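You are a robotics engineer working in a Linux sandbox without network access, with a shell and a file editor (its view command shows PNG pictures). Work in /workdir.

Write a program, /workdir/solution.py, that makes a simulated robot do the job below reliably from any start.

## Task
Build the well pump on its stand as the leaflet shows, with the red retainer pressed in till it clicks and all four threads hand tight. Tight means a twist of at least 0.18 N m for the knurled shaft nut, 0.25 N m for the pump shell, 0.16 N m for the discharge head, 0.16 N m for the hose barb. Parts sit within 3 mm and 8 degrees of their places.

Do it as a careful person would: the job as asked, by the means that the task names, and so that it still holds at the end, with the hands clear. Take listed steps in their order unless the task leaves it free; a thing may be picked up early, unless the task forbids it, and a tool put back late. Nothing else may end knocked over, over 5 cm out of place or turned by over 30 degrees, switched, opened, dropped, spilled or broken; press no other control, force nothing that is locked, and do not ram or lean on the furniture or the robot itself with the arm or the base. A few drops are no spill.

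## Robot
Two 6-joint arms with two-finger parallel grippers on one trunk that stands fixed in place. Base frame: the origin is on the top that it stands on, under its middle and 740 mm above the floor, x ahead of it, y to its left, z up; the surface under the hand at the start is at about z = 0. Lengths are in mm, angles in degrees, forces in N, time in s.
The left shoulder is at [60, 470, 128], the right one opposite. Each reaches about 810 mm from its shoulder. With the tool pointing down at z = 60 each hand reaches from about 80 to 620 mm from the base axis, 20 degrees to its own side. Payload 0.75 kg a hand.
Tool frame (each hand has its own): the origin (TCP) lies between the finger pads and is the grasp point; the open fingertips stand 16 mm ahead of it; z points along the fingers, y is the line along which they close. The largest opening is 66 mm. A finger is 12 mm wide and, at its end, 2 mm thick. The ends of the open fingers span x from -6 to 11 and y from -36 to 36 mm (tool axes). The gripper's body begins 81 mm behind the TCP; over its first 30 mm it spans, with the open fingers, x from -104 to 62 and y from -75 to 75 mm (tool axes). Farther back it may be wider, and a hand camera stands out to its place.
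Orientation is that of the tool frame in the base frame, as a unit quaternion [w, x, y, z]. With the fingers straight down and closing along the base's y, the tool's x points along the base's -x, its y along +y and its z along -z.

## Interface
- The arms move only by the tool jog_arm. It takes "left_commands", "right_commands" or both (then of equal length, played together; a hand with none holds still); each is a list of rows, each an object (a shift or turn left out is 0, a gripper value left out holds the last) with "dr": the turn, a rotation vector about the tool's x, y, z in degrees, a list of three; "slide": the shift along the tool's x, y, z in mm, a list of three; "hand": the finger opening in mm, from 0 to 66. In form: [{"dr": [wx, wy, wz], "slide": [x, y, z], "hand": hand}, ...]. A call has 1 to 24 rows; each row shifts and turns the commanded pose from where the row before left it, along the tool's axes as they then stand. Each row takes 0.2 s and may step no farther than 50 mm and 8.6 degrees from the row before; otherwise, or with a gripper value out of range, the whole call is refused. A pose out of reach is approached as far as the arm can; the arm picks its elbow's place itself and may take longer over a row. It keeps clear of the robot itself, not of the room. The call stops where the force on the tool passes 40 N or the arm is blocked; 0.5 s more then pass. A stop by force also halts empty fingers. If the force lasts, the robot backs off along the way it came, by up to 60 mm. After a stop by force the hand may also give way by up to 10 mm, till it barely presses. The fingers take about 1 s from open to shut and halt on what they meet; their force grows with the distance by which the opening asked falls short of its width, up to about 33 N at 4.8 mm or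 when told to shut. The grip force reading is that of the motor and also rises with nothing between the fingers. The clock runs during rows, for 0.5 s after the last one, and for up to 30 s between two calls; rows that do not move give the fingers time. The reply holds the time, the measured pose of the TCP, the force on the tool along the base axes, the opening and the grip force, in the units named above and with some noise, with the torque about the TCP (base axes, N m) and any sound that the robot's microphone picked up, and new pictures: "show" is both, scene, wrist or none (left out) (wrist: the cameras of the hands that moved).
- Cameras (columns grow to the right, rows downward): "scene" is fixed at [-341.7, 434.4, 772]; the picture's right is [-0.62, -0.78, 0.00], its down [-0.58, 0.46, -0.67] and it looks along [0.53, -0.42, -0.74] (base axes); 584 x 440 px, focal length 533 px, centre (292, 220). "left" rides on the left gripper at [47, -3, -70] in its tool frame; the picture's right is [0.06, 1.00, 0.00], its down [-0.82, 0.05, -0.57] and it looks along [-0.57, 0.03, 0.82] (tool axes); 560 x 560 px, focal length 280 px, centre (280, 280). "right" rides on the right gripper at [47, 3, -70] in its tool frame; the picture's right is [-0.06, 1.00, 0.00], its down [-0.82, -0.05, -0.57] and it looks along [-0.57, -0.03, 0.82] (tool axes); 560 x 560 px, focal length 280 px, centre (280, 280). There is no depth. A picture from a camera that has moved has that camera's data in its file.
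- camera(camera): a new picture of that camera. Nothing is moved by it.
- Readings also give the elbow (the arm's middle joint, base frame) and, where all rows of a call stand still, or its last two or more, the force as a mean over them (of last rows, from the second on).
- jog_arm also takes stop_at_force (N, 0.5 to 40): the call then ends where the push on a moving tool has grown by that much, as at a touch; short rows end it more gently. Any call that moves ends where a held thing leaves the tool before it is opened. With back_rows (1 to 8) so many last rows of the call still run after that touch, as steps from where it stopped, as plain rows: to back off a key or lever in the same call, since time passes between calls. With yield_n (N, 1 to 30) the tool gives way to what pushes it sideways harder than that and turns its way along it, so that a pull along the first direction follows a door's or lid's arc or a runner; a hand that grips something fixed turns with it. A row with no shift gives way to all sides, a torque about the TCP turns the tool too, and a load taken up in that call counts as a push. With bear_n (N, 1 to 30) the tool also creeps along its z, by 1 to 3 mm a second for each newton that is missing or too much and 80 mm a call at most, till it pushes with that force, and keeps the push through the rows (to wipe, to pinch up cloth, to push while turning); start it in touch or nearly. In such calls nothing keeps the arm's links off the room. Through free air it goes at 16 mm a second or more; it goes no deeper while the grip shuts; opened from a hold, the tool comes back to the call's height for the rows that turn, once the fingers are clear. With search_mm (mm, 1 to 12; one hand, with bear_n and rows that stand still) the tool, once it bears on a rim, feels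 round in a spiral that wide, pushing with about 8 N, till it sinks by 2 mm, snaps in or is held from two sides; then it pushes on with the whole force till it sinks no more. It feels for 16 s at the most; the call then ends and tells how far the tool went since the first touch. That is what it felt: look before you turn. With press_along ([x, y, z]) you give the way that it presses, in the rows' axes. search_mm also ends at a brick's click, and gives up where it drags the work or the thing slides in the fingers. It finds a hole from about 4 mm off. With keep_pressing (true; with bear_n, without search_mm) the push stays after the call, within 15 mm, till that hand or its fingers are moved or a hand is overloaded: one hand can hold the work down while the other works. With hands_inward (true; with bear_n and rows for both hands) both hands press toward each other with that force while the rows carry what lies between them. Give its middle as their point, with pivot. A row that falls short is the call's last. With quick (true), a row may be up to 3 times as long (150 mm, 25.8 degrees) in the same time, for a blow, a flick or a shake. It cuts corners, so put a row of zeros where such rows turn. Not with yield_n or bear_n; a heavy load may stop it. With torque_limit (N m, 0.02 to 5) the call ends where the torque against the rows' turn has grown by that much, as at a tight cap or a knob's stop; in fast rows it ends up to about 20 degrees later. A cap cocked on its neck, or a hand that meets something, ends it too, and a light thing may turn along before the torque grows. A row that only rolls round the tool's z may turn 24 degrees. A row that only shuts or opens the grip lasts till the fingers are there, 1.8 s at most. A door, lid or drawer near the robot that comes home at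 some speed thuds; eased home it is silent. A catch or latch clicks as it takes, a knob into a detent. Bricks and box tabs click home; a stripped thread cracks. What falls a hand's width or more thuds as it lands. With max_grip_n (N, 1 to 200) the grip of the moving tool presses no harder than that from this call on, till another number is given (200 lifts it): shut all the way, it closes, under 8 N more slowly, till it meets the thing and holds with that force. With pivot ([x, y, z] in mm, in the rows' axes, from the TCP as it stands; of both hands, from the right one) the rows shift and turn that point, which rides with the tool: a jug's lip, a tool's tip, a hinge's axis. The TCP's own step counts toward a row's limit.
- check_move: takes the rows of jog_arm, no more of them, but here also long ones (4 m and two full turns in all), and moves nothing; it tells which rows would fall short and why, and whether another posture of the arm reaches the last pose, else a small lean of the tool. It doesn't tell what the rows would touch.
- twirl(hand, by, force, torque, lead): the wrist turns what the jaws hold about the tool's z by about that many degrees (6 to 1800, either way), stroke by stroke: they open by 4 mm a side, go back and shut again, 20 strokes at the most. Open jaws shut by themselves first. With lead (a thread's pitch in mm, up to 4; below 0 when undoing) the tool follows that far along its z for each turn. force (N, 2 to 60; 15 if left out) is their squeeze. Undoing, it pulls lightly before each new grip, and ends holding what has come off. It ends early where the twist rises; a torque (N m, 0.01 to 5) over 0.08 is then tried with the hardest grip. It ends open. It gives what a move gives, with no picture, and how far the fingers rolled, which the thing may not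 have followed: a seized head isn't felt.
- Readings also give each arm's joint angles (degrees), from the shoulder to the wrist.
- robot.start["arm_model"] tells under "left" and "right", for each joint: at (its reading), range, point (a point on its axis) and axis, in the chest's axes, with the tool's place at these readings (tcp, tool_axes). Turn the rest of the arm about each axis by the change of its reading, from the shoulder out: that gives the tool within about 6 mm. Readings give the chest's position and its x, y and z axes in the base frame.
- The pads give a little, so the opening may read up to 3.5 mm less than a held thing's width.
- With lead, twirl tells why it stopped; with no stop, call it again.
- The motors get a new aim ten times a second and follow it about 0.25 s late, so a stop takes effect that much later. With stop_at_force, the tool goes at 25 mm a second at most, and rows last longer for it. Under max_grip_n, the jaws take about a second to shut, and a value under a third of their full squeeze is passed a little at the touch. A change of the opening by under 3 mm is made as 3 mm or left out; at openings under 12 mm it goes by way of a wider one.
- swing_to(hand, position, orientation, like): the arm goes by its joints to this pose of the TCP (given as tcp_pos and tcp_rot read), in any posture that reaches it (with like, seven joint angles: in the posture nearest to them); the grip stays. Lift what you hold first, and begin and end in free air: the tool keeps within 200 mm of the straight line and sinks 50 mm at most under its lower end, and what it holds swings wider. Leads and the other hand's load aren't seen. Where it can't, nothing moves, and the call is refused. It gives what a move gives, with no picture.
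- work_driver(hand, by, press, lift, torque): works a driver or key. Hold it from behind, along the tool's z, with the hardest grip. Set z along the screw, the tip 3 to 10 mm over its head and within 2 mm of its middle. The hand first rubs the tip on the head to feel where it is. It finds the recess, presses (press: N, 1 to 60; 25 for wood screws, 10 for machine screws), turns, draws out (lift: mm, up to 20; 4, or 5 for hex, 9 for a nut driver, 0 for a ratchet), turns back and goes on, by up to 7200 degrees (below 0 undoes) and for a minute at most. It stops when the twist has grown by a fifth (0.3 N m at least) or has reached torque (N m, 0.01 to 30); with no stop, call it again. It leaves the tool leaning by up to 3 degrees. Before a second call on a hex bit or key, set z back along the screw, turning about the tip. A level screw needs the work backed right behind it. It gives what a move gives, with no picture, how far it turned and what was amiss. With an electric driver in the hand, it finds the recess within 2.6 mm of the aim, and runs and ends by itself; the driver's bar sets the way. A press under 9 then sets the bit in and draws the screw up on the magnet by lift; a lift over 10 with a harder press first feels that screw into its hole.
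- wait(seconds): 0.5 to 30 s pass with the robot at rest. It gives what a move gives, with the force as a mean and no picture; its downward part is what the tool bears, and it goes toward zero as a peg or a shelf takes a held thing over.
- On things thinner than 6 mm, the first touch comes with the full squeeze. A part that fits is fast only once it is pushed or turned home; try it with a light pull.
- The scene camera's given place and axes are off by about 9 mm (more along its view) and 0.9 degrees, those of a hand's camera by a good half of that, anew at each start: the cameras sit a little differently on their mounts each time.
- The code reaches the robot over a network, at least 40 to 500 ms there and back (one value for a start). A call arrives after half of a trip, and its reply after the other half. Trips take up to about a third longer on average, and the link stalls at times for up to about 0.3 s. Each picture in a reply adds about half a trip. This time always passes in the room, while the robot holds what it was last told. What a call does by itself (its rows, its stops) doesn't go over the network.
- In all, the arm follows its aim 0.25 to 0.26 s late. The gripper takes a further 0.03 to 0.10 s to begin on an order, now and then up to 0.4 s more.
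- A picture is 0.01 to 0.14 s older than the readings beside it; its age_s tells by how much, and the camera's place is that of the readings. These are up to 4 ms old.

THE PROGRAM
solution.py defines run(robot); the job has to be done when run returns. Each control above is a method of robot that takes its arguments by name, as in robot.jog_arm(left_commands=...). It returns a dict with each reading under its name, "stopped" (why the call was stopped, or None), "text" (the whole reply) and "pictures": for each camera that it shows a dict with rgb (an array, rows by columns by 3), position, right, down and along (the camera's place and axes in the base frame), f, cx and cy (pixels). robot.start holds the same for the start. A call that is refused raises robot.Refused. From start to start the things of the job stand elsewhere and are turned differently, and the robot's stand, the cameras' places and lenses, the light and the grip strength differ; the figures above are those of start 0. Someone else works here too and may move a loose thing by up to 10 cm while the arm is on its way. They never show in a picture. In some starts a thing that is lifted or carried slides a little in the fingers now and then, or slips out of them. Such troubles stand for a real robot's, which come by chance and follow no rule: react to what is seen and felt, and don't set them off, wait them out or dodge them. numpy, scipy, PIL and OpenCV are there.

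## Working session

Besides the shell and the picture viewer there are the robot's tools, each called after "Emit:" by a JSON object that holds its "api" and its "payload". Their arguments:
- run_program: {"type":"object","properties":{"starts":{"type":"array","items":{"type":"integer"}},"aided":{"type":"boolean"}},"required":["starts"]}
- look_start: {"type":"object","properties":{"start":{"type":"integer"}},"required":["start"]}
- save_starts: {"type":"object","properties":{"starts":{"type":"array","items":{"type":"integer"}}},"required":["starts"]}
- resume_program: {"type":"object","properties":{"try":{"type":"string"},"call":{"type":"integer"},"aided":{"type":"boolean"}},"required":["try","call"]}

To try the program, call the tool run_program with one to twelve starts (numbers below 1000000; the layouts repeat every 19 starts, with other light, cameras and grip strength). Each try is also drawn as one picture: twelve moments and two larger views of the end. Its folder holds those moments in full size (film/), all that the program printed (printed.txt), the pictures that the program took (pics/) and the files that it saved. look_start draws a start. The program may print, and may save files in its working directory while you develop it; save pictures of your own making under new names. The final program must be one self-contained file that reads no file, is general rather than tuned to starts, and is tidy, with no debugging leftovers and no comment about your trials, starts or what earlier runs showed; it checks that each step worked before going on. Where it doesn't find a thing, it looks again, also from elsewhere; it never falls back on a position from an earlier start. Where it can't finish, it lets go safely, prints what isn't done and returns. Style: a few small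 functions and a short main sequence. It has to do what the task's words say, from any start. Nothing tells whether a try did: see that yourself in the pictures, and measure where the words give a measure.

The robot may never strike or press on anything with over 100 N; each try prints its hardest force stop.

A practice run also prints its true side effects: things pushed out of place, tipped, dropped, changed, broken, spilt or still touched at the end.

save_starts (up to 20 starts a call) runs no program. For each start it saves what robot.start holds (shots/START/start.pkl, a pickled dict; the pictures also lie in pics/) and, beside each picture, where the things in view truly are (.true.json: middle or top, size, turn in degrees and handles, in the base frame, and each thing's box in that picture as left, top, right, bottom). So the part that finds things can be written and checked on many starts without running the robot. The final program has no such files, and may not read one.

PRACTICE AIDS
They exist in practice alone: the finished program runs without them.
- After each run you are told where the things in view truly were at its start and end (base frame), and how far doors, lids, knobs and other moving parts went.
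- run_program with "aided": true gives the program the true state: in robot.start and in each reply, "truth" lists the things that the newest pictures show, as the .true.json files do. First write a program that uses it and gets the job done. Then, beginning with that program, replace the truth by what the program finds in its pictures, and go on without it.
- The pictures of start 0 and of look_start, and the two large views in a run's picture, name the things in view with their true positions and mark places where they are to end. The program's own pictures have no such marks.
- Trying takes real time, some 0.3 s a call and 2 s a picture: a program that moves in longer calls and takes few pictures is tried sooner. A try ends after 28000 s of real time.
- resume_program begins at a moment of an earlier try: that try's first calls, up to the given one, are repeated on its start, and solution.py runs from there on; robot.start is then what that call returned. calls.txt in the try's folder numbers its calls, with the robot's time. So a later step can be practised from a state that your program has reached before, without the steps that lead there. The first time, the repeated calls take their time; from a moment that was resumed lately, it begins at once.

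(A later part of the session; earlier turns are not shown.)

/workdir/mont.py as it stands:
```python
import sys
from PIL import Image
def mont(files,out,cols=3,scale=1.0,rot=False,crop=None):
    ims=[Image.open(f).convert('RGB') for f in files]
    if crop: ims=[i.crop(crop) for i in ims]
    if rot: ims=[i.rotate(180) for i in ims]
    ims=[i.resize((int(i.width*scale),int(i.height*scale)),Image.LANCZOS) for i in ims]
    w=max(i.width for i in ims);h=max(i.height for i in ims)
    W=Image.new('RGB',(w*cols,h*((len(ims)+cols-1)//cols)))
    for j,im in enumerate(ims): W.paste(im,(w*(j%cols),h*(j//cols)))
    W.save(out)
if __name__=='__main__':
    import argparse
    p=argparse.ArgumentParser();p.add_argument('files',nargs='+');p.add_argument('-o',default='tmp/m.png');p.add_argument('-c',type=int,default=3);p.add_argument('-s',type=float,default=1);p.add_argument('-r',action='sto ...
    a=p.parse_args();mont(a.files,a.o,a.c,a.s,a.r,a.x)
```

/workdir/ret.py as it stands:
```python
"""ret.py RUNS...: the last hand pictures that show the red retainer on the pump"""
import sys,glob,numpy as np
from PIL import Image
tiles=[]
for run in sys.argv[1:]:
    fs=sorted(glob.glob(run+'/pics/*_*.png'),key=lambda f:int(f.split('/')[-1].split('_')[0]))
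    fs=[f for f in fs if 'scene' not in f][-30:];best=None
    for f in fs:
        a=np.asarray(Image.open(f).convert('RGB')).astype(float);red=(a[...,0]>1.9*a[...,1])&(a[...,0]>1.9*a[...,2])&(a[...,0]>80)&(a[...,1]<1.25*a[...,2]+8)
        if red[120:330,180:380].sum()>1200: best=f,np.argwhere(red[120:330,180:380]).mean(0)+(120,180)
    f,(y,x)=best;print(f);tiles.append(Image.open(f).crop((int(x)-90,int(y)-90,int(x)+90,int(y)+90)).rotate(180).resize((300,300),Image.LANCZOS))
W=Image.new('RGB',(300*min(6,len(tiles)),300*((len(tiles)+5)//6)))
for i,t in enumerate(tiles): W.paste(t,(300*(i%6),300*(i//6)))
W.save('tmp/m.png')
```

```bash
cd /workdir; cat src/j_build.py
```

```text
# ---------------------------------------------------------------- building

# Where a part that did not go on is tried next: shifts along x and y, and a turn.
TRIALS = [(0, 0, 0), (0, 0, 0), (1.2, 0, 5), (-1.2, 0, -5), (0, 1.2, 10), (0, -1.2, -10),
          (1.6, 1.6, 16), (-1.6, -1.6, -16), (1.6, -1.6, 24), (-1.6, 1.6, -24)]
STROKE = 320.0    # how far the hand turns a thread in one grip
ROLL_FRICTION = 0.16    # the most that the wrist's own friction adds to a twist's reading


def fitting(bench, arm, step, held):
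    """The best way to bring a held part down the pump: the cost, its turn about the axis, the height to let go at."""
    points, best = bench.obstacles(arm, *bench.on_pump()), (np.inf, 0, step.rest)
    for angle in range(0, 360, step.symmetry):
        top = on_pump(arm, bench.pump.height + 12, angle) @ inverse(held)
        above, roll = awkwardness(arm, [top], opening_for(step.kind), points), abs(arm.solve(top)[3]) / 15
        for drop in range(0, step.drop + 1, 5):
            if above + roll + drop / 2 < best[0]:
                poses = [on_pump(arm, step.rest + drop + z, angle) @ inverse(held) for z in (-2, 25)]
                cost = max(above, awkwardness(arm, poses, opening_for(step.kind), points)) + roll + drop / 2
                best = min(best, (cost, angle, step.rest + drop))
    return best


def fetch(bench, step):
    """Takes a part for the step in a grip with which it can be fitted. Returns the arm that holds it."""
    waist = step.kind.waist

    @cache
    def afterwards(arm, yaw, pitch):
        return fitting(bench, arm, step, inverse(grip_at(waist[1], yaw, pitch)))[0] + pitch / 20 + 10 * (pitch > 55)

    for _ in range(4):
        parts = bench.on_pump() or [part for part in bench.parts if part.kind is step.kind]
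        if not parts:
            raise Trouble('no %s is to be seen' % step.kind.name)
        options = [(cost + afterwards(arm, yaw % step.symmetry, pitch), part, arm, grip_at(waist[1], yaw, pitch))
                   for part in parts if part.waist == waist
                   for cost, arm, yaw, pitch in grips_on(bench, part, (0, 10, 20, 30, 38, 45, 52, 60, 70))]
        for cost, part, arm, grip in bench.ranked(options):
            if cost < (np.inf if bench.on_pump() else 30) and arm.reaches(part.pose @ grip):
                dbg('fetch', cost)  #DBG
                pick(bench, arm, part, grip)
                return arm
        if not (rearrange(bench, parts) or any(rearrange(bench, [other]) for other in bench.neighbours(parts[0]))):
            bench.parts.remove(parts[0])    # to be looked for anew
            break
        if step.kind is SHELL:    # its label may have been hidden as it lay
            look_around(bench, bench.busy)
    raise Trouble('the %s cannot be gripped as it has to be' % step.kind.name)


def look_at_work(bench, arm):
    """Measures the held part, and the pump unless the shell hides it. Returns False if the pump is not at its place."""
    view = look_at_load(arm)
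    return arm.load.kind is SHELL or look_at_stand(bench, arm, [view])


def in_tight_fit(arm, step):
    """Whether the held part is so far into its tight fit that a pull on it would drag the stand."""
    return height_over(arm, arm.stand) < step.tight - 4


def backs_off(arm, axis):
    """Lifts the held part a little, too weakly to lift the pump with it. Tells whether it came free."""
    arm.settle()
    start = height_over(arm, axis)
    for lift in (6.5, 9.5, 12):
        arm.feel(over(arm, axis, start + lift))
        dbg('back', height_over(arm, axis) - start, arm.reply.get(arm.side + '_mean force'))  #DBG
        if height_over(arm, axis) > start + 5:
            return True
    arm.settle()
    return False


def lower(arm, step, axis, gates, end):
    """Brings the held part down an axis, setting it right over each gate. Tells whether it got to the end."""
    for gate in sorted(gates, reverse=True):
        if press(arm, axis, gate + 12) > gate + 14:
            return False
        if height_over(arm, axis) > gate + 3:
            arm.go(over(arm, axis, gate + 6), step=5)
            height = np.clip(height_over(arm, axis), gate + 4, gate + 8)
            arm.trim(over(arm, axis, height), arm.load.pose[:3, 3], (0.8, 0.8, 3))
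    height = press(arm, axis, end - 6 * (end == step.rest), step.rest, step.tight)
    return height < step.rest + step.drop + (2.5 if step.thread else 1.8)


def line_up(bench, arm, step):
    """Brings the held part over the pump, turned as suits the arm. Returns that turn and the height to let go at."""
    angle = None
    for _ in range(3):
        before, (cost, angle, end) = angle, fitting(bench, arm, step, arm.load.pose)
        dbg('fitting', cost, angle, end, arm.solve(over(arm, on_pump(arm, 0, angle), end)))  #DBG
        if cost == np.inf:
            raise Trouble('the %s sits badly in the fingers' % step.kind.name)
        if before is not None and abs(wrap(angle - before)) <= 10:
            break
        bench.travel(arm, over(arm, on_pump(arm, 0, angle), bench.pump.height + 12), look=True)
        if not look_at_work(bench, arm):
            raise Trouble('the stand is not where it was')
    return angle, end


def fit(bench, arm, step):
    """Brings the held part down the pump to its rest, and lets go. Where it catches, it is lifted and tried anew."""
    if on_axis(arm, arm.pose @ arm.load.pose):
        now = turn_of(inverse(arm.stand) @ arm.pose @ arm.load.pose)[2]
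        angle, end = now - wrap(now, step.symmetry), step.rest
        if not in_tight_fit(arm, step):
            backs_off(arm, on_pump(arm, 0, angle))
    else:
        angle, end = line_up(bench, arm, step)
    gates, freed, stuck = list(step.gates), 0, 0
    while freed < len(TRIALS) and stuck < 3:
        x, y, twist = TRIALS[freed]
        axis = shift([x, y, 0]) @ on_pump(arm, 0, angle + twist * (step.kind is IMPELLER))
        if lower(arm, step, axis, gates, end) or in_tight_fit(arm, step):
            return release(bench, arm, bench.shape_on_axis(step), on_pump(arm, step.rest, angle))
        caught = height_over(arm, axis)
        dbg('CAUGHT', caught, end)  #DBG
        if caught > step.tight and min(abs(caught - gate) for gate in gates) > 12:
            gates.append(caught)
        if backs_off(arm, axis):
            freed += 1
        else:
            stuck += 1
        look_at_work(bench, arm)
        if tilt_of(arm.pose @ arm.load.pose) > 12 or slack(arm, arm.solve(over(arm, axis, caught))) < -5:
            raise Trouble('the %s has turned in the fingers' % step.kind.name)
    raise Trouble('the %s does not go on' % step.kind.name)


def click_in(bench, step):
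    """Presses the retainer home with the fingertips, one on either side of the poppet's stem."""
    if bench.busy.clicked:
        return
    arm, held = bench.nearer_arm(), inverse(grip_at(step.kind.shape.height + 4.5, 0, 0))
    axis = on_pump(arm, 0, fitting(bench, arm, step, held)[1])
    above = shift(15 * Z) @ axis @ shift(Z * step.rest) @ inverse(held)
    bench.travel(arm, above, hand=22)
    arm.trim(above, PADS, (1.5, 1.5, 5))
    arm.load = Part(step.kind, held)
    press(arm, axis, step.seat - 9, tight=step.rest + 3)
    arm.load = None
    arm.go(shift(20 * Z) @ above, step=10)
    arm.grip(opening_for(step.kind))
    if not arm.clicked:
        raise Trouble('the retainer has not clicked')


def round_part(arm, step, height, roll=0.0, centre=0.0):
    """The tool's pose upright round a part at this height, with the last joint at roll and the axis at x = centre."""
    T = arm.stand @ tool(Z * (max(height, step.seat) + step.kind.waist[1] + PADS[2]), 0)
    return T @ turn(Z * (roll - arm.solve(T)[5])) @ shift(-X * centre)


def get_ready(arm, step, height, roll, centre=0.0):
    arm.roll(roll - arm.angles[5])
    arm.trim(round_part(arm, step, height, roll, centre), PADS * Z, (1.3, 1.3, 2.5))


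def look_at_thread(bench, arm, step, height):
    """Measures the part on its thread, which also tells how far the stand has slid. Returns its height."""
    (part,) = bench.on_pump()
    part.pose, support = measure(bench.shape_on_axis(step), on_pump(arm, max(height, step.seat)), [arm.look()], 8, 8)
    dbg('on thread', (inverse(arm.stand) @ part.pose)[:3, 3], tilt_of(part.pose), support)  #DBG
    if support < STILL_THERE:
        raise Trouble('the %s is not on its thread' % step.kind.name)
    height = (inverse(arm.stand) @ part.pose)[2, 3]
    bench.move_stand(arm, shift((part.pose - on_pump(arm, height))[:3, 3] * (1, 1, 0)) @ arm.stand)
    return height


def stroke(arm, step, height):
    """Turns the part by most of a turn in a light grip. Tells whether it ran freely all the way."""
    get_ready(arm, step, height, -STROKE / 2)
    arm.grip(0, force=15 if step.kind is NUT else 10)
    ran = arm.roll(STROKE, step.thread[0] * STROKE / 360, torque_limit=0.12)
    dbg('stroke', apply(inverse(arm.stand) @ arm.pose, PADS * Z), arm.angles[5], arm.width, arm.twist)  #DBG
    if not ran:
        arm.settle()
    arm.grip(opening_for(step.kind))
    return ran


def tighten(arm, step):
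    """Turns the part on in small steps in a hard grip. Tells whether its twist got well over the one asked for."""
    wanted, twists, held = step.thread[1], [0], 0
    get_ready(arm, step, step.seat, -40, PADS[0])
    arm.grip(0)
    arm.settle(5)   # pressed down, the stand does not turn along
    while held < 2.3 * wanted and len(twists) < 17:
        arm.roll(3.0 if step.kind is NUT else 1.5)
        twists.append(arm.twist)
        held = max(held, min(twists[-2:]))
        dbg('twist', arm.angles[5], arm.twist, arm.width)  #DBG
    arm.settle(3)
    arm.grip(opening_for(step.kind))
    print('The %s took a twist of %.2f N m.' % (step.kind.name, held))
    return held > wanted + ROLL_FRICTION


def screw(bench, step):
    """Turns the part that rests on its thread down to its seat, stroke by stroke. Tells whether it got tight."""
    (part,), (pitch, _), arm = bench.on_pump(), step.thread, bench.nearer_arm()
    height = (inverse(bench.busy.stand) @ part.pose)[2, 3]
    bench.travel(arm, round_part(arm, step, height + 12), hand=opening_for(step.kind), look=True)
    height = look_at_thread(bench, arm, step, height)
    arm.go(round_part(arm, step, height), step=4)
    for _ in range(14):
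        ran = stroke(arm, step, height)
        height -= ran * pitch * STROKE / 360
        if not ran or height < step.seat - 2 * pitch:
            get_ready(arm, step, height, -40, PADS[0])
            height = look_at_thread(bench, arm, step, height)
            if sits(arm, step, part.pose, step.seat) and tighten(arm, step):
                return True
    return False


def free_hand(bench):
    """Leaves the hand empty and clear of things: a held part is set down, unless it sits fast on the pump."""
    arm = bench.busy
    if not holds(arm):
        return withdraw(arm, min(max(arm.width, 25) + 15, FULL_OPEN))
    T = arm.pose @ arm.load.pose
    if on_axis(arm, T) and height_over(arm, arm.stand) < bench.pump.height + 5:
        rise = bench.pump.height + 12 - height_over(arm, arm.stand)
        if in_tight_fit(arm, bench.todo[0]) or not backs_off(arm, T):
            return release(bench, arm, bench.shape_on_axis(bench.todo[0]))
        arm.go(over(arm, T, rise), step=8)
    set_down(bench, arm)


def fasten(bench, step):
    """Screws the part tight. One that only spins is taken off, to be turned over if it looks alike at both ends."""
    tight = screw(bench, step)
    draw_back(bench.busy)
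    if not tight:
        fetch(bench, step)
        free_hand(bench)
        if step.kind in TUBES and not bench.on_pump():
            bench.parts.append(Part(step.kind, end_for_end(step.kind, bench.parts.pop().pose)))
        raise Trouble('the %s does not get tight' % step.kind.name)


def recover(bench, step):
    """After a mishap: frees the hand and looks for the parts again, on the other side too if need be."""
    free_hand(bench)
    for arm in sorted(bench.arms, key=lambda arm: arm is not bench.busy):
        look_around(bench, arm)
        if step.kind not in bench.missing():
            break


def install(bench, step):
    """Does one step of the leaflet and checks it; after a mishap it is begun anew."""
    for mishaps in range(9):
        bench.mishaps = mishaps
        try:
            if mishaps:
                recover(bench, step)
            if not bench.placed(step):
                fit(bench, fetch(bench, step), step)
            if not bench.placed(step):
                raise Trouble('the %s is not home' % step.kind.name)
            if step.kind is RETAINER:
                click_in(bench, step)
            if step.thread:
                fasten(bench, step)
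            return bench.finish(step)
        except Trouble as trouble:
            dbg('TROUBLE', trouble)  #DBG
            print('Trying again:', trouble)
    raise Trouble('the %s could not be fitted' % step.kind.name)


def give_up(bench, trouble):
    """Tells what is not done, lets go of what is held, and takes the hand out of the way."""
    dbg('GAVE UP', trouble)  #DBG
    print('Stopped, as %s. Not done: %s.' % (trouble, ', '.join(step.kind.name for step in bench.todo) or 'parking'))
    with suppress(Trouble):
        free_hand(bench)
    with suppress(Trouble):
        bench.park()


def run(robot):
    bench = Bench(robot)
    try:
        take_stock(bench)
        for step in LEAFLET:
            checkpoint(bench)  #DBG
            install(bench, step)
        bench.park()
        print('The pump is built.')
    except Exception as trouble:    # whatever has ended the job, the hand has to let go
        give_up(bench, trouble)
```

```bash
cd /workdir; cat src/i_hand.py; cat pv.py; cat t11.py; cat t10.py
```

```text
# ---------------------------------------------------------------- taking and setting down

HOVER = 45.0    # how far over a part the hand looks at it
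LYING = (90, -90, 105, -105)    # the tilts from which a part that is let go comes to lie on its side
LIGHT, FIRM = 7.0, 27.0    # the push for what slides on, and for what is a tight fit


def opening_for(thing):
    return min(thing.waist[0] + 15, FULL_OPEN)


def grip_at(height, yaw, pitch):
    """The tool's pose in the frame of the part that it holds."""
    return tool(Z * height, yaw, pitch) @ shift(-PADS)


def hover(T):
    """The tool's pose from which its open fingers come down round a part."""
    up = Z - T[:3, 1] * T[2, 1]
    return shift(HOVER * up / length(up)) @ T


def over(arm, place, height):
    """The tool's pose when what it holds is that high over a place."""
    return shift(arm.stand[:3, 2] * height) @ place @ inverse(arm.load.pose)


def height_over(arm, place):
    return (arm.pose @ arm.load.pose - place)[:3, 3] @ arm.stand[:3, 2]


def holds(arm):
    return arm.load is not None and -6 < arm.width - arm.load.waist[0] < 3


def grips_on(bench, part, pitches):
    """The ways to take a part: the cost, the arm, the yaw and the pitch."""
    rest_of_it = part.hull()[abs(part.kind.shape.hull[:, 2] - part.waist[1]) > 25]
    is_widest = part.waist[0] > 1.8 * part.kind.shape.radius    # else the fingers cannot get past its foot
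    for arm in bench.arms:
        points = np.vstack([bench.obstacles(arm, part), rest_of_it])
        for pitch in (pitch for pitch in pitches if abs(pitch) <= 90 or is_widest):
            for yaw in range(0, 360, 10):
                T = part.pose @ grip_at(part.waist[1], yaw, pitch)
                if abs(T[2, 1]) < 0.42 and T[2, 2] < -0.4:
                    cost = awkwardness(arm, [T, hover(T)], opening_for(part), points) + 15 * abs(T[2, 1])
                    if cost < np.inf:
                        yield cost + 3 * (arm.side != part.kind.side), arm, yaw, pitch


def look_at(bench, arm, part, views):
    """Measures a part anew, with one more picture."""
    views.append(arm.look())
    shape = bench.shape_on_axis(bench.todo[0]) if on_axis(arm, part.pose) else part.kind.shape
    T, support = measure(shape, part.pose, views, 8, 8)
    dbg('look', part.kind.name, gap(part.pose, T), support)  #DBG
    if not shows(part.pose, support):
        bench.parts.remove(part)
        raise Trouble('the %s is not where it was' % part.kind.name)
    part.pose = T


def pick(bench, arm, part, grip):
    """Grips a part, and lifts it unless it sits on the pump."""
    kind, views, arm.heard = part.kind, [], ''
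    dbg('pick', arm.side, kind.name, part.pose[:3, 3], tilt_of(part.pose), 'pitch', 180 - tilt_of(grip))  #DBG
    bench.travel(arm, hover(part.pose @ grip), hand=opening_for(part), look=True)
    look_at(bench, arm, part, views)
    arm.go(hover(part.pose @ grip), part.pose @ grip, step=12, look=True)
    look_at(bench, arm, part, views)
    arm.trim(part.pose @ grip, PADS, (1.8, 1.8, 1.8))
    if kind is IMPELLER:
        T = turned_to_socket(part.pose, views)
        dbg('socket', wrap(turn_of(inverse(T) @ part.pose)[2], 60))  #DBG
        part.pose = T @ turn(Z * 60 * round(turn_of(inverse(T) @ part.pose)[2] / 60))
    arm.grip(0)
    dbg('gripped', arm.width, gap(arm.pose, part.pose @ grip))  #DBG
    arm.load = Part(kind, inverse(arm.pose) @ part.pose, part.waist)
    arm.load.pose[1, 3] -= apply(arm.load.pose, apply(grip, PADS))[1]
    bench.parts.remove(part)
    if not holds(arm):
        raise Trouble('the fingers missed the %s' % kind.name)
    if not on_axis(arm, part.pose):
        arm.go(hover(arm.pose), step=15)


def look_at_load(arm):
    """Measures the part in the fingers anew. Returns the view with that part left out."""
    view, load = arm.look(), arm.load
    if not holds(arm):
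        raise Trouble('the %s has slipped out of the fingers' % load.kind.name)
    T, support = measure(load.kind.shape, view.tool @ load.pose, [view], 9, 20)
    dbg('load', gap(load.pose, inverse(view.tool) @ T), support, arm.width)  #DBG
    if support < 0.9 * STILL_THERE:
        raise Trouble('the %s has slid in the fingers' % load.kind.name)
    load.pose = inverse(view.tool) @ T
    view.cover(apply(T, load.kind.shape.hull))
    return view


def press(arm, place, lowest, seat=-np.inf, tight=-np.inf):
    """Brings the held part down over a place, as far as the lowest height or till it stays. Returns its height.

    Short of its seat the push grows with what the part lags behind: up to a light one, or a firm one below tight.
    """
    force, height = 0.0, height_over(arm, place)
    while height > lowest + 1 and not arm.clicked:
        most, give = FIRM if height < tight else LIGHT, arm.give(arm.angles)[1]
        aim = max(height - np.clip((LIGHT + 2) * give, 5, 9), lowest)
        force = np.clip(force, 0, max(most + 2 - (height - aim) / give, 0))
        went_on = arm.feel(over(arm, place, aim), force)
        before, height = height, height_over(arm, place)
        force += (height - aim) / give
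        dbg('press', (inverse(place) @ arm.pose @ arm.load.pose)[:3, 3], gap(over(arm, place, height), arm.pose)[3:], force, arm.reply.get(arm.side + '_mean force'))  #DBG
        if went_on and force > 4 and arm.pressure < 2:    # it lags behind without touching anything
            arm.learn_command()
            force = 0.0
        elif not went_on or (before - height < 1 and (force > most or height < seat + 0.8)):
            break
    return height


def draw_back(arm):
    """Draws the open fingers back, as far as the arm can."""
    ways = [arm.pose @ shift(-Z * back) for back in (35, 25, 15, 5)]
    arm.go(next((T for T in ways if slack(arm, arm.solve(T)) > -4), ways[-1]), step=10, look=True)


def withdraw(arm, opening):
    arm.settle(5)
    arm.load = None
    arm.grip(opening)
    draw_back(arm)


def release(bench, arm, shape, *places):
    """Lets go, and measures where the part has come to rest: where it was held or at one of the places."""
    kind, places = arm.load.kind, (arm.pose @ arm.load.pose,) + places
    withdraw(arm, opening_for(arm.load))
    views = [arm.look()]
    T, support = max((measure(shape, place, views, 8, 15) for place in places), key=lambda fit: fit[1])
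    dbg('released', kind.name, gap(places[-1], T), support)  #DBG
    if support < FOUND:
        raise Trouble('the %s has not stayed where it was put' % kind.name)
    bench.parts.append(Part(kind, T))


def resting_place(bench, arm, load, tilts):
    """Where a held part can be set down with room round it, at the first of these tilts that the grip allows."""
    shape, points = load.kind.shape, bench.obstacles(arm)
    low = points[points[:, 2] < 120, :2]
    square = turn(Z * (90 - yaw_of(load.pose[1, :3])))    # turns the fingers' closing line to y
    for tilt in tilts:
        reach = length(apply(laid(shape, tilt), shape.hull)[:, :2]).max() + 32
        free = [(k / 10, spot) for k, spot in enumerate(arm.spots) if length(low - spot[:2]).min() > reach]
        for _, spot in bench.ranked(free)[:30]:
            places = [shift(spot) @ turn(Z * yaw) @ laid(shape, tilt) @ square for yaw in range(0, 360, 15)]
            costs = [awkwardness(arm, [shift(Z * z) @ place @ inverse(load.pose) for z in (0, HOVER)],
                                 opening_for(load), points) for place in places]
            cost, place = bench.ranked(zip(costs, places))[0]
            if cost < 6 and arm.reaches(shift(-8 * Z) @ place @ inverse(load.pose)):
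                return place
    return None


def standing_tilts(kind):
    """The tilts from which a part that is let go comes to stand on its foot."""
    steepest = np.degrees(np.arctan2(1.4 * kind.shape.hull[0, 0], kind.shape.height))
    return tuple(tilt for tilt in (0, 15, -15, 30, -30, 45, -45) if abs(tilt) < steepest)


def set_down(bench, arm):
    """Sets the held part down on a free spot of the table, standing if the grip allows it."""
    kind = arm.load.kind
    place = resting_place(bench, arm, arm.load, standing_tilts(kind) + LYING)
    if place is None:
        raise Trouble('there is no place to set the %s down' % kind.name)
    dbg('set down', place[:3, 3], tilt_of(place))  #DBG
    bench.travel(arm, over(arm, place, HOVER), look=True)
    with suppress(Trouble):
        look_at_load(arm)
    arm.go(over(arm, place, 25), step=8)
    press(arm, place, -8)
    corners = apply(arm.pose, arm.load.hull())
    release(bench, arm, kind.shape, shift(np.r_[place[:2, 3], corners[:, 2].min()]))


def rearrange(bench, parts):
    """Takes one of the parts in any grip, and sets it down where it is easier to take. Tells whether one could be."""
    kind, pitches = parts[0].kind, range(-140, 141, 10)
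    options = bench.ranked((cost + abs(pitch) / 20, part, arm, yaw, pitch) for part in parts
                           for cost, arm, yaw, pitch in grips_on(bench, part, pitches))

    @cache
    def can_be_set_down(arm, waist, pitch, tilts):
        return resting_place(bench, arm, Part(kind, inverse(grip_at(waist[1], 0, pitch)), waist), tilts) is not None

    for tilts in ((0,), standing_tilts(kind), LYING):
        for _, part, arm, yaw, pitch in options:
            grip = grip_at(part.waist[1], yaw, pitch)
            if can_be_set_down(arm, part.waist, pitch, tilts) and arm.reaches(part.pose @ grip):
                pick(bench, arm, part, grip)
                look_at_load(arm)
                set_down(bench, arm)
                return True
    return False
"""pv.py: rebuild a bench from the saved pictures of a run of the final build"""
from dv import *
from PIL import Image
import os
def pic(f):
    d=json.load(open(f[:-4]+'.json'));d['rgb']=np.asarray(Image.open(f).convert('RGB'));return d
class Replay:
    def __init__(s,run):
        s.run=run;n=run.split('start')[-1];s.start=pickle.load(open('shots/%s/start.pkl'%n,'rb'));s.bench=b=Bench(FakeRobot(s.start))
        s.mount={a.side:inverse(a.forward(a.angles))@camera_of(s.start['pictures'][a.side]) for a in b.arms}
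        s.files={a.side:{int(f.split('/')[-1].split('_')[0]):f for f in glob.glob(run+'/pics/*_%s.png'%a.side)} for a in b.arms}
        s.right,s.left=b.arms;cache='tmp/pv_%s.pkl'%run.split('/')[-1]
        if not os.path.exists(cache):
            for arm in b.arms:
                shots=[s.shot(arm,i) for i in sorted(s.files[arm.side])[1:11]]
                m=feature_matches([p for _,_,p in shots]);calibrate(arm,shots,m);find_heading(arm,shots)
                views=[View(arm,*x) for x in shots];arm.table=table_colour(views);find_stand(b,arm,views);arm.spots=even_spots(arm,views)
                b.fixed=np.vstack([b.fixed,leaflet_surface(triangulated(views,m))]);find_parts(b,arm,views,own_kinds(arm))
            lib._LOG['robot']=None;kinds={id(v):k for k,v in vars(lib).items() if isinstance(v,Kind)}
            pickle.dump(([{k:getattr(a,k) for k in('offsets','mount_error','table','stand','spots')} for a in b.arms],b.fixed,[(kinds[id(p.kind)],p.pose) for p in b.parts]),open(cache,'wb'))
        A,b.fixed,P=pickle.load(open(cache,'rb'))
        for a,d in zip(b.arms,A): vars(a).update(d)
        b.parts=[Part(getattr(lib,k),T) for k,T in P]
    def shot(s,arm,i,width=66):
        p=pic(s.files[arm.side][i]);return arm.solve(camera_of(p)@inverse(s.mount[arm.side])),width,p
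    def view(s,arm,i,width=66): return View(arm,*s.shot(arm,i,width))
    def views(s,arm,lo,hi): return [s.view(arm,i) for i in sorted(s.files[arm.side]) if lo<=i<=hi]
    def at(s,done): s.bench.done=LEAFLET[:done];s.bench.pump=pump_shape(s.bench.done);return s.bench
from pv import *
lib._LOG['echo']=False;ims=[]
for run,done,rng in (('runs/050_start97',7,[(400,410)]),('runs/050_start102',9,[(454,465),(489,500)])):
    r=Replay(run);b=r.at(done);arm=r.left;P=[p for p in b.parts if p.kind not in(IMPELLER,DIFFUSER,SCREEN)]
    for lo,hi in rng:
        views=r.views(arm,lo,hi);b.parts=list(P);find_parts(b,arm,views,[DIFFUSER,IMPELLER])
        g=[p for p in b.parts if p.kind is IMPELLER and tilt_of(p.pose)>45]
        if not g: print('none',run,lo);continue
        g=g[-1];vs=best_views(views,g.pose[:3,3]+10*Z)
        print(g.pose[:3,3],tilt_of(g.pose),[len(p) for v,p,n in sightings(IMPELLER.shape,g.pose,vs)],length(b.fixed[:,None]-g.hull()).min())
        row=[crop(v,IMPELLER.shape,g.pose,pad=3,size=260) for v in vs];ims+=row+[row[0]*0]*(5-len(row))
tile(ims,5)
from dv import *
lib._LOG['echo']=False
def episodes(run):
    L=pickle.load(open(run+'/log.pkl','rb'));D=pickle.load(open(run+'/data.pkl','rb'))
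    lines=[l.split(None,2) for l in open(run+'/dbg.txt') if l[:1].isdigit()]
    tr=[int(l[0]) for l in lines if l[2].startswith('TROUBLE')]
    for t in tr:
        st=[d for d in D if d[1]=='state' and d[0]<=t][-1];b=restore(FakeRobot(L[0][2]),st[3])
        # first run of >=7 pictures in consecutive-ish calls
        idx=[i for i in range(t+1,min(t+45,len(L))) if L[i][2].get('pictures') and L[i][0]=='jog_arm' and max(L[i][2]['left_width'],L[i][2]['right_width'])>60]
        for side in('left','right'):
            I=[i for i in idx if side in L[i][2]['pictures'] and L[i][2][side+'_width']>64 and L[i][2][side+'_tcp_pos'][2]>205]
            I=[i for i in I if i<I[0]+18]
            if len(I)>=7:
                arm=[a for a in b.arms if a.side==side][0];b.busy=arm
                sh=shots(L,arm,I[0],I[-1]);yield t,b,arm,[sh[i]() for i in I],[x for i in I for x in L[i][2].get('truth',[])];break
if __name__=='__main__':
  for run in sys.argv[1:]:
    for t,b,arm,views,T in episodes(run):
        look_at_stand(b,arm,best_views(views,on_pump(arm,60)[:3,3]));step=b.todo[0]
        st=[x for x in T if x['name']=='pump stand'][-1];name=step.kind.name.split()[-1]
        on=sorted({x['centre'][2]-x['size'][2]/2 for x in T if name in x['name'] and length(np.subtract(x['centre'],st['centre'])[:2])<12 and x['centre'][2]-x['size'][2]/2>step.seat-5})
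        shape,vs=b.shape_on_axis(step),best_views(views,on_pump(arm,step.rest)[:3,3])
        fits=[measure(shape,on_pump(arm,z),vs,6,15) for z in [step.rest,*np.arange(step.seat,max(step.gates)+9,10)]]
        fits=[(s,(inverse(arm.stand)@P)[:3,3].round(1),round(tilt_of(P)),bool(sits(arm,step,P,step.rest))) for P,s in fits if (inverse(arm.stand)@P)[2,3]>step.seat-3]
        f=max(fits,key=lambda f:f[0]+0.05*f[3],default=(0,));print(run[5:],t,arm.side,name,step.seat,'TRUE',on,'| %.2f'%f[0],*f[1:],flush=True)
```

```bash
cd /workdir; ./py mont.py -c 3 runs/050_start{95,96,98,100,102,97}/film/11_*.png; cp tmp/m.png tmp/m_end.png; ./py ret.py runs/050_start{95,96,98,100,102}; for s in 95 96 98 100 102; do echo == $s; cat runs/050_start$s/printed.txt; done
```

```text
runs/050_start95/pics/898_right.png
runs/050_start96/pics/1016_right.png
runs/050_start98/pics/787_right.png
runs/050_start100/pics/782_right.png
runs/050_start102/pics/957_right.png
== 95
The shaft nut took a twist of 0.44 N m.
The pump shell took a twist of 0.69 N m.
Trying again: the discharge head is not home
Trying again: the discharge head is not home
Trying again: the discharge head is not home
Trying again: the discharge head is not home
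The discharge head took a twist of 0.54 N m.
The hose barb took a twist of 0.68 N m.
The pump is built.
== 96
Trying again: the diffuser is not where it was
Trying again: the impeller slipped out of the fingers
Trying again: the impeller is not home
Trying again: the impeller cannot be gripped as it has to be
The shaft nut took a twist of 0.39 N m.
The pump shell took a twist of 0.72 N m.
The discharge head took a twist of 0.38 N m.
Trying again: the valve poppet has turned in the fingers
The hose barb took a twist of 0.37 N m.
The pump is built.
== 98
Trying again: the shaft nut slipped out of the fingers
Trying again: the shaft nut is not where it was
The shaft nut took a twist of 0.48 N m.
The pump shell took a twist of 0.65 N m.
The discharge head took a twist of 0.37 N m.
Trying again: the hose barb is not home
The hose barb took a twist of 0.49 N m.
The pump is built.
== 100
Trying again: the impeller is not home
The shaft nut took a twist of 0.43 N m.
The pump shell took a twist of 0.60 N m.
The discharge head took a twist of 0.54 N m.
The hose barb took a twist of 0.57 N m.
The pump is built.
== 102
Trying again: the impeller is not where it was
Trying again: the impeller is not home
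Trying again: the impeller cannot be gripped as it has to be
Trying again: the impeller is not where it was
Trying again: the impeller cannot be gripped as it has to be
Trying again: the impeller cannot be gripped as it has to be
The shaft nut took a twist of 0.44 N m.
The pump shell took a twist of 0.70 N m.
The discharge head took a twist of 0.39 N m.
The hose barb took a twist of 0.51 N m.
The pump is built.
```

View /workdir/tmp/m_end.png

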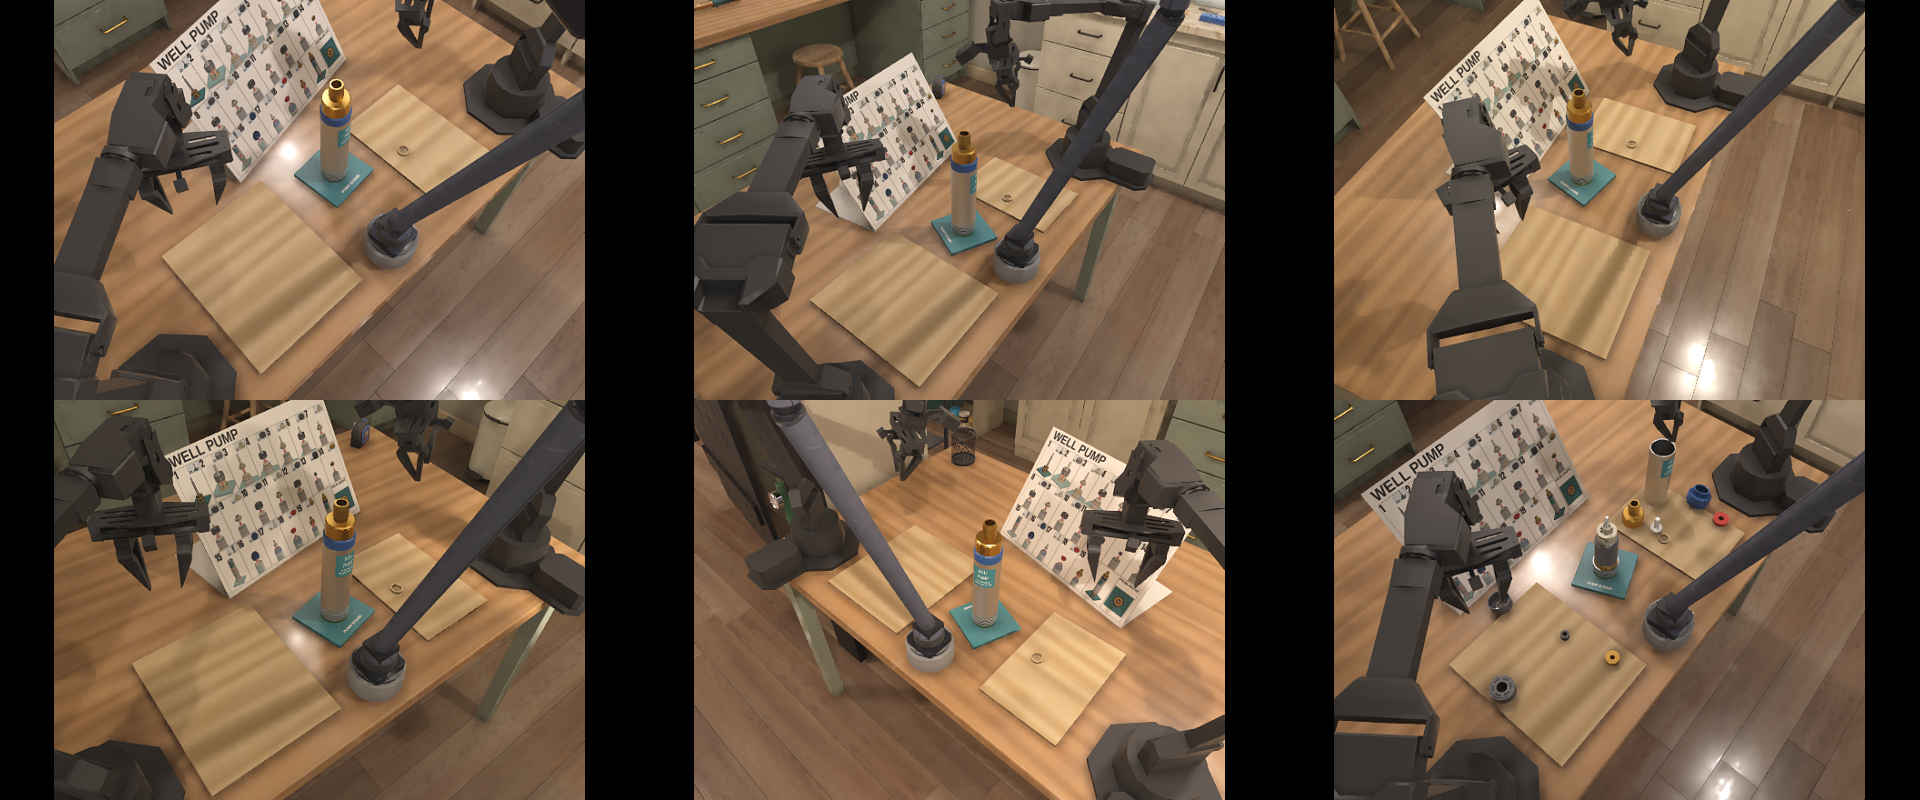

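View /workdir/tmp/m.png

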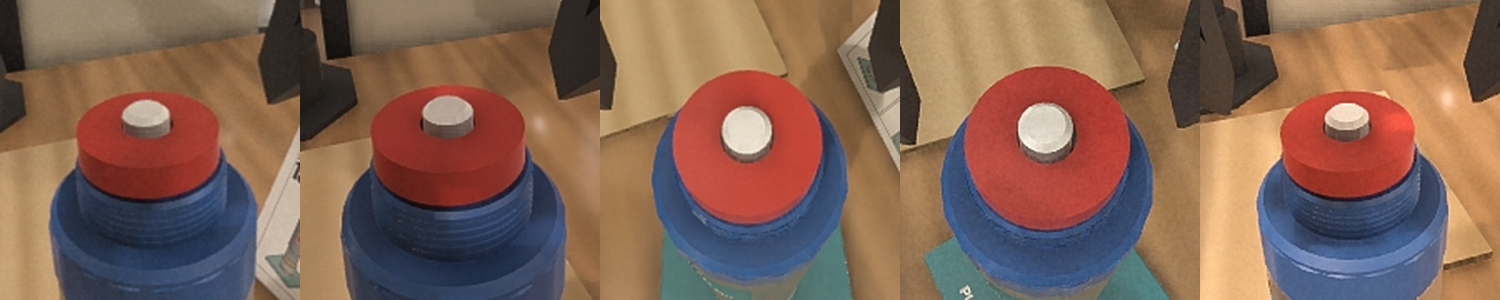

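```bash
cd /workdir; ls shots | tr '\n' ' '; ls tmp/pv_*; sed -n 630,810p runs/050_start95/calls.txt | cut -c1-150 | head -80
```

```text
0 1 10 100 102 11 12 13 14 15 16 17 18 2 3 4 5 6 7 8 80 82 85 87 88 9 94 95 96 97 98 tmp/pv_050_start102.pkl
tmp/pv_050_start96.pkl
tmp/pv_050_start97.pkl
630 1223.4 s jog_arm
631 1226.1 s jog_arm
632 1228.1 s jog_arm
633 1230.4 s jog_arm
634 1233.8 s jog_arm
635 1238.7 s jog_arm
636 1242.4 s jog_arm
637 1245.3 s jog_arm
638 1248.5 s jog_arm
639 1277.3 s jog_arm
640 1279.2 s jog_arm
641 1282.0 s jog_arm
642 1284.9 s jog_arm
643 1288.1 s jog_arm
644 1290.2 s jog_arm
645 1293.2 s jog_arm
646 1296.8 s jog_arm
647 1300.1 s jog_arm
648 1302.5 s jog_arm
649 1326.4 s check_move
650 1329.4 s jog_arm
651 1331.9 s jog_arm
652 1334.2 s jog_arm
653 1335.6 s jog_arm
654 1337.0 s jog_arm
655 1338.5 s jog_arm
656 1340.1 s jog_arm
657 1342.0 s jog_arm
658 1343.4 s jog_arm
659 1344.9 s jog_arm
660 1346.1 s jog_arm
661 1348.0 s jog_arm
662 1349.7 s jog_arm
663 1350.8 s jog_arm
664 1352.7 s jog_arm
665 1356.6 s jog_arm
666 1358.8 s jog_arm
667 1362.1 s jog_arm
668 1365.5 s jog_arm
669 1368.2 s jog_arm
670 1371.4 s jog_arm
671 1373.6 s jog_arm
672 1377.0 s jog_arm
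673 1381.4 s jog_arm
674 1384.5 s jog_arm
675 1387.9 s jog_arm
676 1391.6 s jog_arm
677 1421.8 s check_move
678 1425.1 s jog_arm
679 1427.4 s jog_arm
680 1429.5 s jog_arm
681 1430.9 s jog_arm
682 1432.7 s jog_arm
683 1434.2 s jog_arm
684 1435.4 s jog_arm
685 1436.5 s jog_arm
686 1437.5 s jog_arm
687 1438.6 s jog_arm
688 1439.6 s jog_arm
689 1441.5 s jog_arm
690 1443.1 s jog_arm
691 1444.5 s jog_arm
692 1446.0 s jog_arm
693 1447.3 s jog_arm
694 1449.1 s jog_arm
695 1450.8 s jog_arm
696 1451.9 s jog_arm
697 1453.7 s jog_arm
698 1456.9 s jog_arm
699 1459.0 s jog_arm
700 1462.4 s jog_arm
701 1465.8 s jog_arm
702 1468.5 s jog_arm
703 1470.7 s jog_arm
704 1473.7 s jog_arm
705 1476.2 s jog_arm
706 1480.4 s jog_arm
707 1483.3 s jog_arm
708 1486.3 s jog_arm
709 1489.9 s jog_arm
```

```bash
cd /workdir; cat src/c_view.py
```

```text
# ---------------------------------------------------------------- seeing

FAINT = 0.03    # the change of log colour per pixel at an edge that just counts


def camera_of(picture):
    return pose(picture['position'], np.array([picture['right'], picture['down'], picture['along']]).T)


def finger_corners(width, side):
    """The corners of one finger in the tool frame."""
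    return np.array([[3 + along * (5 + 0.3 * back), side * (width / 2 + 0.08 * back + out * 0.2 * back), 15.5 - back]
                     for back in (0, 72) for along in (-1, 1) for out in (0, 1)])


class View:
    """A hand camera's picture with the camera's true pose."""

    def __init__(self, arm, angles, width, picture):
        self.tool = arm.forward(angles + arm.offsets)
        self.camera = self.tool @ arm.mount_error @ inverse(arm.forward(angles)) @ camera_of(picture)
        self.eye, self.f = self.camera[:3, 3], picture['f']
        self.centre = np.array([picture['cx'], picture['cy']]) - 0.5
        self.rgb = picture['rgb']  #DBG
        smooth = cv2.GaussianBlur(picture['rgb'].astype(np.float32), (0, 0), 0.7)
        red, green, blue = np.log(smooth + 40).transpose(2, 0, 1)
        self.colour = np.dstack([(red + green + blue) / 3, 2 * (red - green), 2 * (green - blue)])
        right, down = (cv2.Sobel(self.colour, -1, *order, ksize=1, scale=0.5) for order in ((1, 0), (0, 1)))
        doubled = np.dstack([(right ** 2 - down ** 2).sum(2), 2 * (right * down).sum(2)])
        strength = np.sqrt(length(doubled))[..., None] + 1e-6
        self.edges = doubled / strength     # as long as the edge is strong, at twice the angle of its normal
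        self.soft_edges = cv2.GaussianBlur(self.edges / (strength + FAINT), (0, 0), 1.2)
        self.clear = np.pad(np.ones(np.subtract(red.shape, 8), np.float32), 4)
        for side in (-1, 1):
            self.cover(apply(self.tool, finger_corners(width, side)))

    def cover(self, points):
        """Leaves out what lies behind a thing with these corners."""
        hull = cv2.convexHull(self.project(points).round().astype(np.int32))
        cv2.fillConvexPoly(self.clear, hull, 0)
        cv2.polylines(self.clear, [hull], True, 0, 7)

    def project(self, points):
        local = (points - self.eye) @ self.camera[:3, :3]
        return local[..., :2] / np.maximum(local[..., 2:], 1) * self.f + self.centre


def sample(image, pixels, kind=cv2.INTER_LINEAR):
    flat = np.clip(pixels, -9, 9999).astype(np.float32).reshape(-1, pixels.shape[-2], 2)
    return cv2.remap(image, flat, None, kind).reshape(pixels.shape[:-1] + image.shape[2:])


def edge_across(edges, normals):
    """How strongly the picture changes along the normals, and not across them."""
    x, y = normals[..., 0], normals[..., 1]
    return edges[..., 0] * (x * x - y * y) + edges[..., 1] * (2 * x * y)


def circle(radius, height, count):
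    angles = np.arange(count) * 2 * np.pi / count
    return np.c_[radius * np.cos(angles), radius * np.sin(angles), np.full(count, height)]


def segments(starts, ends, count):
    """Points on straight edges, each with its edge's direction."""
    ways = np.asarray(ends, float) - starts
    shares = (np.arange(count) + 1)[:, None, None] / (count + 1)
    return np.c_[(starts + shares * ways).reshape(-1, 3), np.tile(ways / length(ways)[:, None], (count, 1))]


def polygon(corners, count):
    return segments(corners, np.roll(corners, -1, axis=0), count)


class Wire:
    """A shape of nothing but edges."""

    def __init__(self, marks):
        self.marks = marks

    def outline(self, eye):
        return self.marks[:, :3], self.marks[:, 3:]


class Shape:
    """A solid of revolution about z, from closed profiles of (radius, height), with straight edges if it has any.

    Cores hide what lies behind them, but show no edges of their own.
    """

    def __init__(self, profiles, edges=np.zeros((0, 6)), cores=()):
        self.profiles = [np.array(profile, float) for profile in profiles]
        corners = np.vstack(self.profiles)
        self.radius, self.height = corners.max(0)
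        self.solid = np.zeros((int(4 * self.height) + 160, 4 * 52), np.uint8)    # its half section, 4 cells to the mm
        for profile in self.profiles + [np.array(core) for core in cores]:
            cv2.fillPoly(self.solid, [(4 * profile + (0, 4)).round().astype(np.int32)], 1)
        levels = np.linspace(corners[:, 1].min() + 0.5, self.height - 0.5, int(self.height / 7) + 3)
        radii = [self.solid[int(4 * z) + 4].nonzero()[0].max(initial=0) / 4 for z in levels]
        self.hull = np.vstack([circle(r, z, 14) for r, z in zip(radii, levels)])
        self.solid = cv2.erode(self.solid, np.ones((3, 3), np.uint8))
        rings = np.vstack([circle(r, z, int(14 + 1.6 * r)) for r, z in np.unique(corners, axis=0) if r > 0])
        self.marks = np.vstack([np.c_[rings, np.cross(Z, rings) / length(rings[:, :2])[:, None]], edges])
        self.walls = np.array([(a[0], z) for profile in self.profiles for a, b in zip(profile, profile[1:])
                               if a[0] == b[0] > 0 and b[1] > a[1] for z in np.arange(a[1] + 1.5, b[1] - 1, 2)])

    def outline(self, eye):
        """The points of the edges and the contour that an eye at this place sees, with their directions."""
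        radius, height = self.walls.T
        half = np.arccos(np.minimum(radius / (length(eye[:2]) + 1e-9), 1))
        contour = [np.c_[radius * np.cos(a), radius * np.sin(a), height, np.tile(Z, (len(a), 1))][half > 0.1]
                   for a in (np.arctan2(eye[1], eye[0]) + half, np.arctan2(eye[1], eye[0]) - half)]
        marks = np.vstack([self.marks] + contour)
        sight = (eye - marks[:, :3]) / length(eye - marks[:, :3])[:, None]
        probes = marks[:, None, :3] + sight[:, None] * np.geomspace(1, 2 * self.radius + self.height, 100)[:, None]
        hidden = sample(self.solid, 4 * np.stack([length(probes[..., :2]), probes[..., 2] + 1], -1)).any(1)
        return marks[~hidden, :3], marks[~hidden, 3:]


def sightings(shape, T, views):
    """For each view that shows the shape at T: its edge points from T's origin, and their normals in the picture."""
    for view in views:
        points, directions = shape.outline(apply(inverse(T), view.eye))
        points, directions = points @ T[:3, :3].T, directions @ T[:3, :3].T
        pixels = view.project(points + T[:3, 3])
        along = view.project(points + T[:3, 3] + 0.1 * directions) - pixels
        seen = sample(view.clear, pixels[None])[0] > 0.9
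        if seen.sum() > 12:
            yield view, points[seen], (along[:, ::-1] * (1, -1) / (length(along)[:, None] + 1e-9))[seen]


def own_axes(T):
    return np.kron(np.eye(2), T[:3, :3])


def search(shape, T, views, spread, rounds=5, count=400):
    """The pose, within spread of T along and about its own axes, at which the shape's edges fit the pictures best."""
    for stage in range(rounds):
        seen = list(sightings(shape, T, views))
        if not seen:
            break
        middle = np.vstack([points for _, points, _ in seen]).mean(0)
        steps = (CHANCE.uniform(-1, 1, (count // (1 + stage), 6)) * spread * 0.55 ** stage) @ own_axes(T).T
        steps[0] = 0
        turns = Rotation.from_rotvec(steps[:, 3:], degrees=True).as_matrix()
        steps[:, :3] += middle - turns @ middle
        score = 0
        for view, points, normals in seen:
            some = slice(0, None, 1 + len(points) // 90)
            pixels = view.project(points[some] @ turns.transpose(0, 2, 1) + (T[:3, 3] + steps[:, :3])[:, None])
            score += edge_across(sample(view.soft_edges, pixels), normals[some]).sum(1) * some.step
        T = nudged(T, steps[score.argmax()])
    return T


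def refine(shape, T, views, spread):
    """Draws the shape's edges onto the nearest ones of the pictures; spread tells how far T may be off.

    Returns the pose and the share of the edges that were found.
    """
    start, support = T, 0.0
    for reach in (3.0, 2.0, 1.5, 1.2, 1.0):
        offsets = np.linspace(-2, 2, 21) * reach
        normal = own_axes(start) * np.maximum(spread, 1e-3) ** -2.0 @ own_axes(start).T
        pull, found = -normal @ gap(start, T), []
        for view, points, normals in sightings(shape, T, views):
            pixels = view.project(points + T[:3, 3])
            probes = pixels[:, None] + offsets[:, None] * normals[:, None]
            edge = edge_across(sample(view.edges, probes, cv2.INTER_CUBIC), normals[:, None])
            peaks = np.pad((edge[:, 1:-1] >= edge[:, :-2]) & (edge[:, 1:-1] > edge[:, 2:]), ((0, 0), (1, 1)))
            rank = peaks * np.tanh(edge / FAINT) / (1 + (offsets / reach) ** 2) ** 2
            best = np.clip(rank.argmax(1), 1, 19)
            low, top, high = (edge[np.arange(len(best)), best + k] for k in (-1, 0, 1))
            miss = offsets[best] + 0.1 * reach * np.clip((high - low) / np.maximum(2 * top - low - high, 1e-6), -1, 1)
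            weight = np.maximum(rank.max(1), 0) / (2 * reach) ** 2
            moves = np.concatenate([np.broadcast_to(np.eye(3)[:, None], (3, len(points), 3)),
                                    np.cross(np.eye(3)[:, None], points) * np.pi / 180])
            J = ((view.project(points + T[:3, 3] + 0.01 * moves) - pixels) * normals).sum(-1).T * 100
            normal, pull = normal + J.T @ (J * weight[:, None]), pull + J.T @ (weight * miss)
            found.append(rank.max(1))
        if found:
            T, support = nudged(T, np.linalg.solve(normal, pull)), np.concatenate(found).mean()
    return T, support


def measure(shape, T, views, play, lean):
    """Fits a round shape that is most likely close to T, but may be off by as much as play and lean."""
    close = refine(shape, search(shape, T, views, [3, 3, 3, 0, 0, 0]), views, [1.5, 1.5, 1, 2, 2, 0])
    wide = search(shape, T, views, [play, play, play, lean, lean, 0], rounds=6, count=4000)
    wide = refine(shape, wide, views, [2, 2, 2, 4, 4, 0])
    return wide if wide[1] > close[1] + 0.04 else close
```

```bash
cd /workdir; ls runs/050_start95/pics/*_right.png | sed 's/.*\///; s/_right.png//' | sort -n | awk '$1>560 && $1<830' | tr '\n' ' '; cat dv.py | head -60
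```

```text
572 573 606 628 630 631 634 647 650 651 652 653 654 655 656 657 658 659 660 661 662 665 666 681 684 685 686 687 688 689 690 691 692 693 694 696 697 711 712 721 724 725 726 727 728 729 730 731 732 733 734 735 736 739 740 755 758 759 760 761 762 763 764 765 766 767 768 769 770 786 787 801 802 """offline helpers"""
import pickle,sys,json,glob,re
import lib
from lib import *
class FakeRobot:
    def __init__(s,start): s.start=start
def load(run):
    L=pickle.load(open(run+'/log.pkl','rb'));D=pickle.load(open(run+'/data.pkl','rb'))
    arms={s:Arm(FakeRobot(L[0][2]),s) for s in('left','right')}
    for d in D:
        if d[1]=='calib': arms[d[2]].offsets,arms[d[2]].mount_error=d[3],d[4]
    return L,D,arms
class Lazy:
    def __init__(s,*a): s.a=a
    def __call__(s): return View(*s.a)
def shots(L,arm,lo=1,hi=1e9):
    out={};arm.angles=np.zeros(6)
    for i,(n,k,r) in enumerate(L):
        if arm.side+'_tcp_pos' in r: arm.read(r)
        if lo<=i<=hi and arm.side in r.get('pictures',{}): out[i]=Lazy(arm,arm.angles.copy(),arm.width,r['pictures'][arm.side])
    return out
def truth(s):
    T={}
    for f in glob.glob(f'shots/{s}/pics/*.true.json'):
        for t in json.load(open(f))['things']: T[(t['name'],tuple(t['centre']))]=t
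    return list(T.values())
def crop(view,shape,T,size=300,draw=True,pad=1.3,others=()):
    c=apply(T,[0,0,shape.height/2]);u=view.project(c);R=np.hypot(shape.radius,shape.height/2)*pad*view.f/max(((c-view.eye)@view.camera[:3,2]),30)
    s=size/2/R;M=np.array([[-s,0,size/2+s*u[0]],[0,-s,size/2+s*u[1]]])
    im=cv2.warpAffine(view.rgb,M,(size,size),flags=cv2.INTER_CUBIC)[...,::-1].copy()
    if draw:
        for sh,TT,col in ((shape,T,(0,255,0)),)+tuple(others):
          for v,p,n in sightings(sh,TT,[view]):
            for q in v.project(p+TT[:3,3])@M[:,:2].T+M[:,2]: cv2.circle(im,tuple((q*16).round().astype(int)),10,col,-1,cv2.LINE_AA,4)
    return im
def label(im,t): cv2.putText(im,t,(3,14),0,.45,(0,0,0),3);cv2.putText(im,t,(3,14),0,.45,(255,255,255),1);return im
def tile(ims,cols,out='tmp/m.png'):
    h=max(i.shape[0] for i in ims);w=max(i.shape[1] for i in ims);W=np.zeros((h*((len(ims)+cols-1)//cols),w*cols,3),np.uint8)
    for j,i in enumerate(ims): W[h*(j//cols):h*(j//cols)+i.shape[0],w*(j%cols):w*(j%cols)+i.shape[1]]=i
    cv2.imwrite(out,W)
def plane(v,o,a,b,ra,rb,s,grid=10):
    A,B=np.meshgrid(np.arange(ra[0],ra[1],1/s),np.arange(rb[1],rb[0],-1/s))
    uv=v.project(np.array(o)+A[...,None]*a+B[...,None]*b).astype(np.float32)
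    im=cv2.remap(v.rgb,uv[...,0],uv[...,1],cv2.INTER_CUBIC)[...,::-1].copy()
    if grid:
        for g in range(-500,500,grid):
            if ra[0]<g<ra[1]: x=int(round((g-ra[0])*s));im[::4,x]=(0,255,0);cv2.putText(im,str(g),(x-8,10),0,.35,(0,255,255))
            if rb[0]<g<rb[1]: y=int(round((rb[1]-g)*s));im[y,::4]=(0,255,0);cv2.putText(im,str(g),(0,y+3),0,.35,(0,255,255))
    return im
def sideview(v,T,r,z0,z1,s,grid=5):
    d=v.eye-T[:3,3];a=np.cross(T[:3,2],d);a/=length(a);return plane(v,T[:3,3],a,T[:3,2],(-r,r),(z0,z1),s,grid)
def state(run,name):
    d=[d for d in pickle.load(open(run+'/data.pkl','rb')) if d[1]=='state' and d[2]==name][-1]
    return restore(None,d[3])
def rshots(run,arm,lo=1,hi=1e9): return shots(pickle.load(open(run+'/log.pkl','rb')),arm,lo,hi)
def plot(panels,w=1100,h=130,out='tmp/m.png'):
    ims=[]
    for curves in panels:
        im=np.full((h,w,3),255,np.uint8);lo=min(np.min(c) for c in curves);hi=max(np.max(c) for c in curves)+1e-6
        y=lambda v:(h-8-(np.asarray(v)-lo)/(hi-lo)*(h-16))
```

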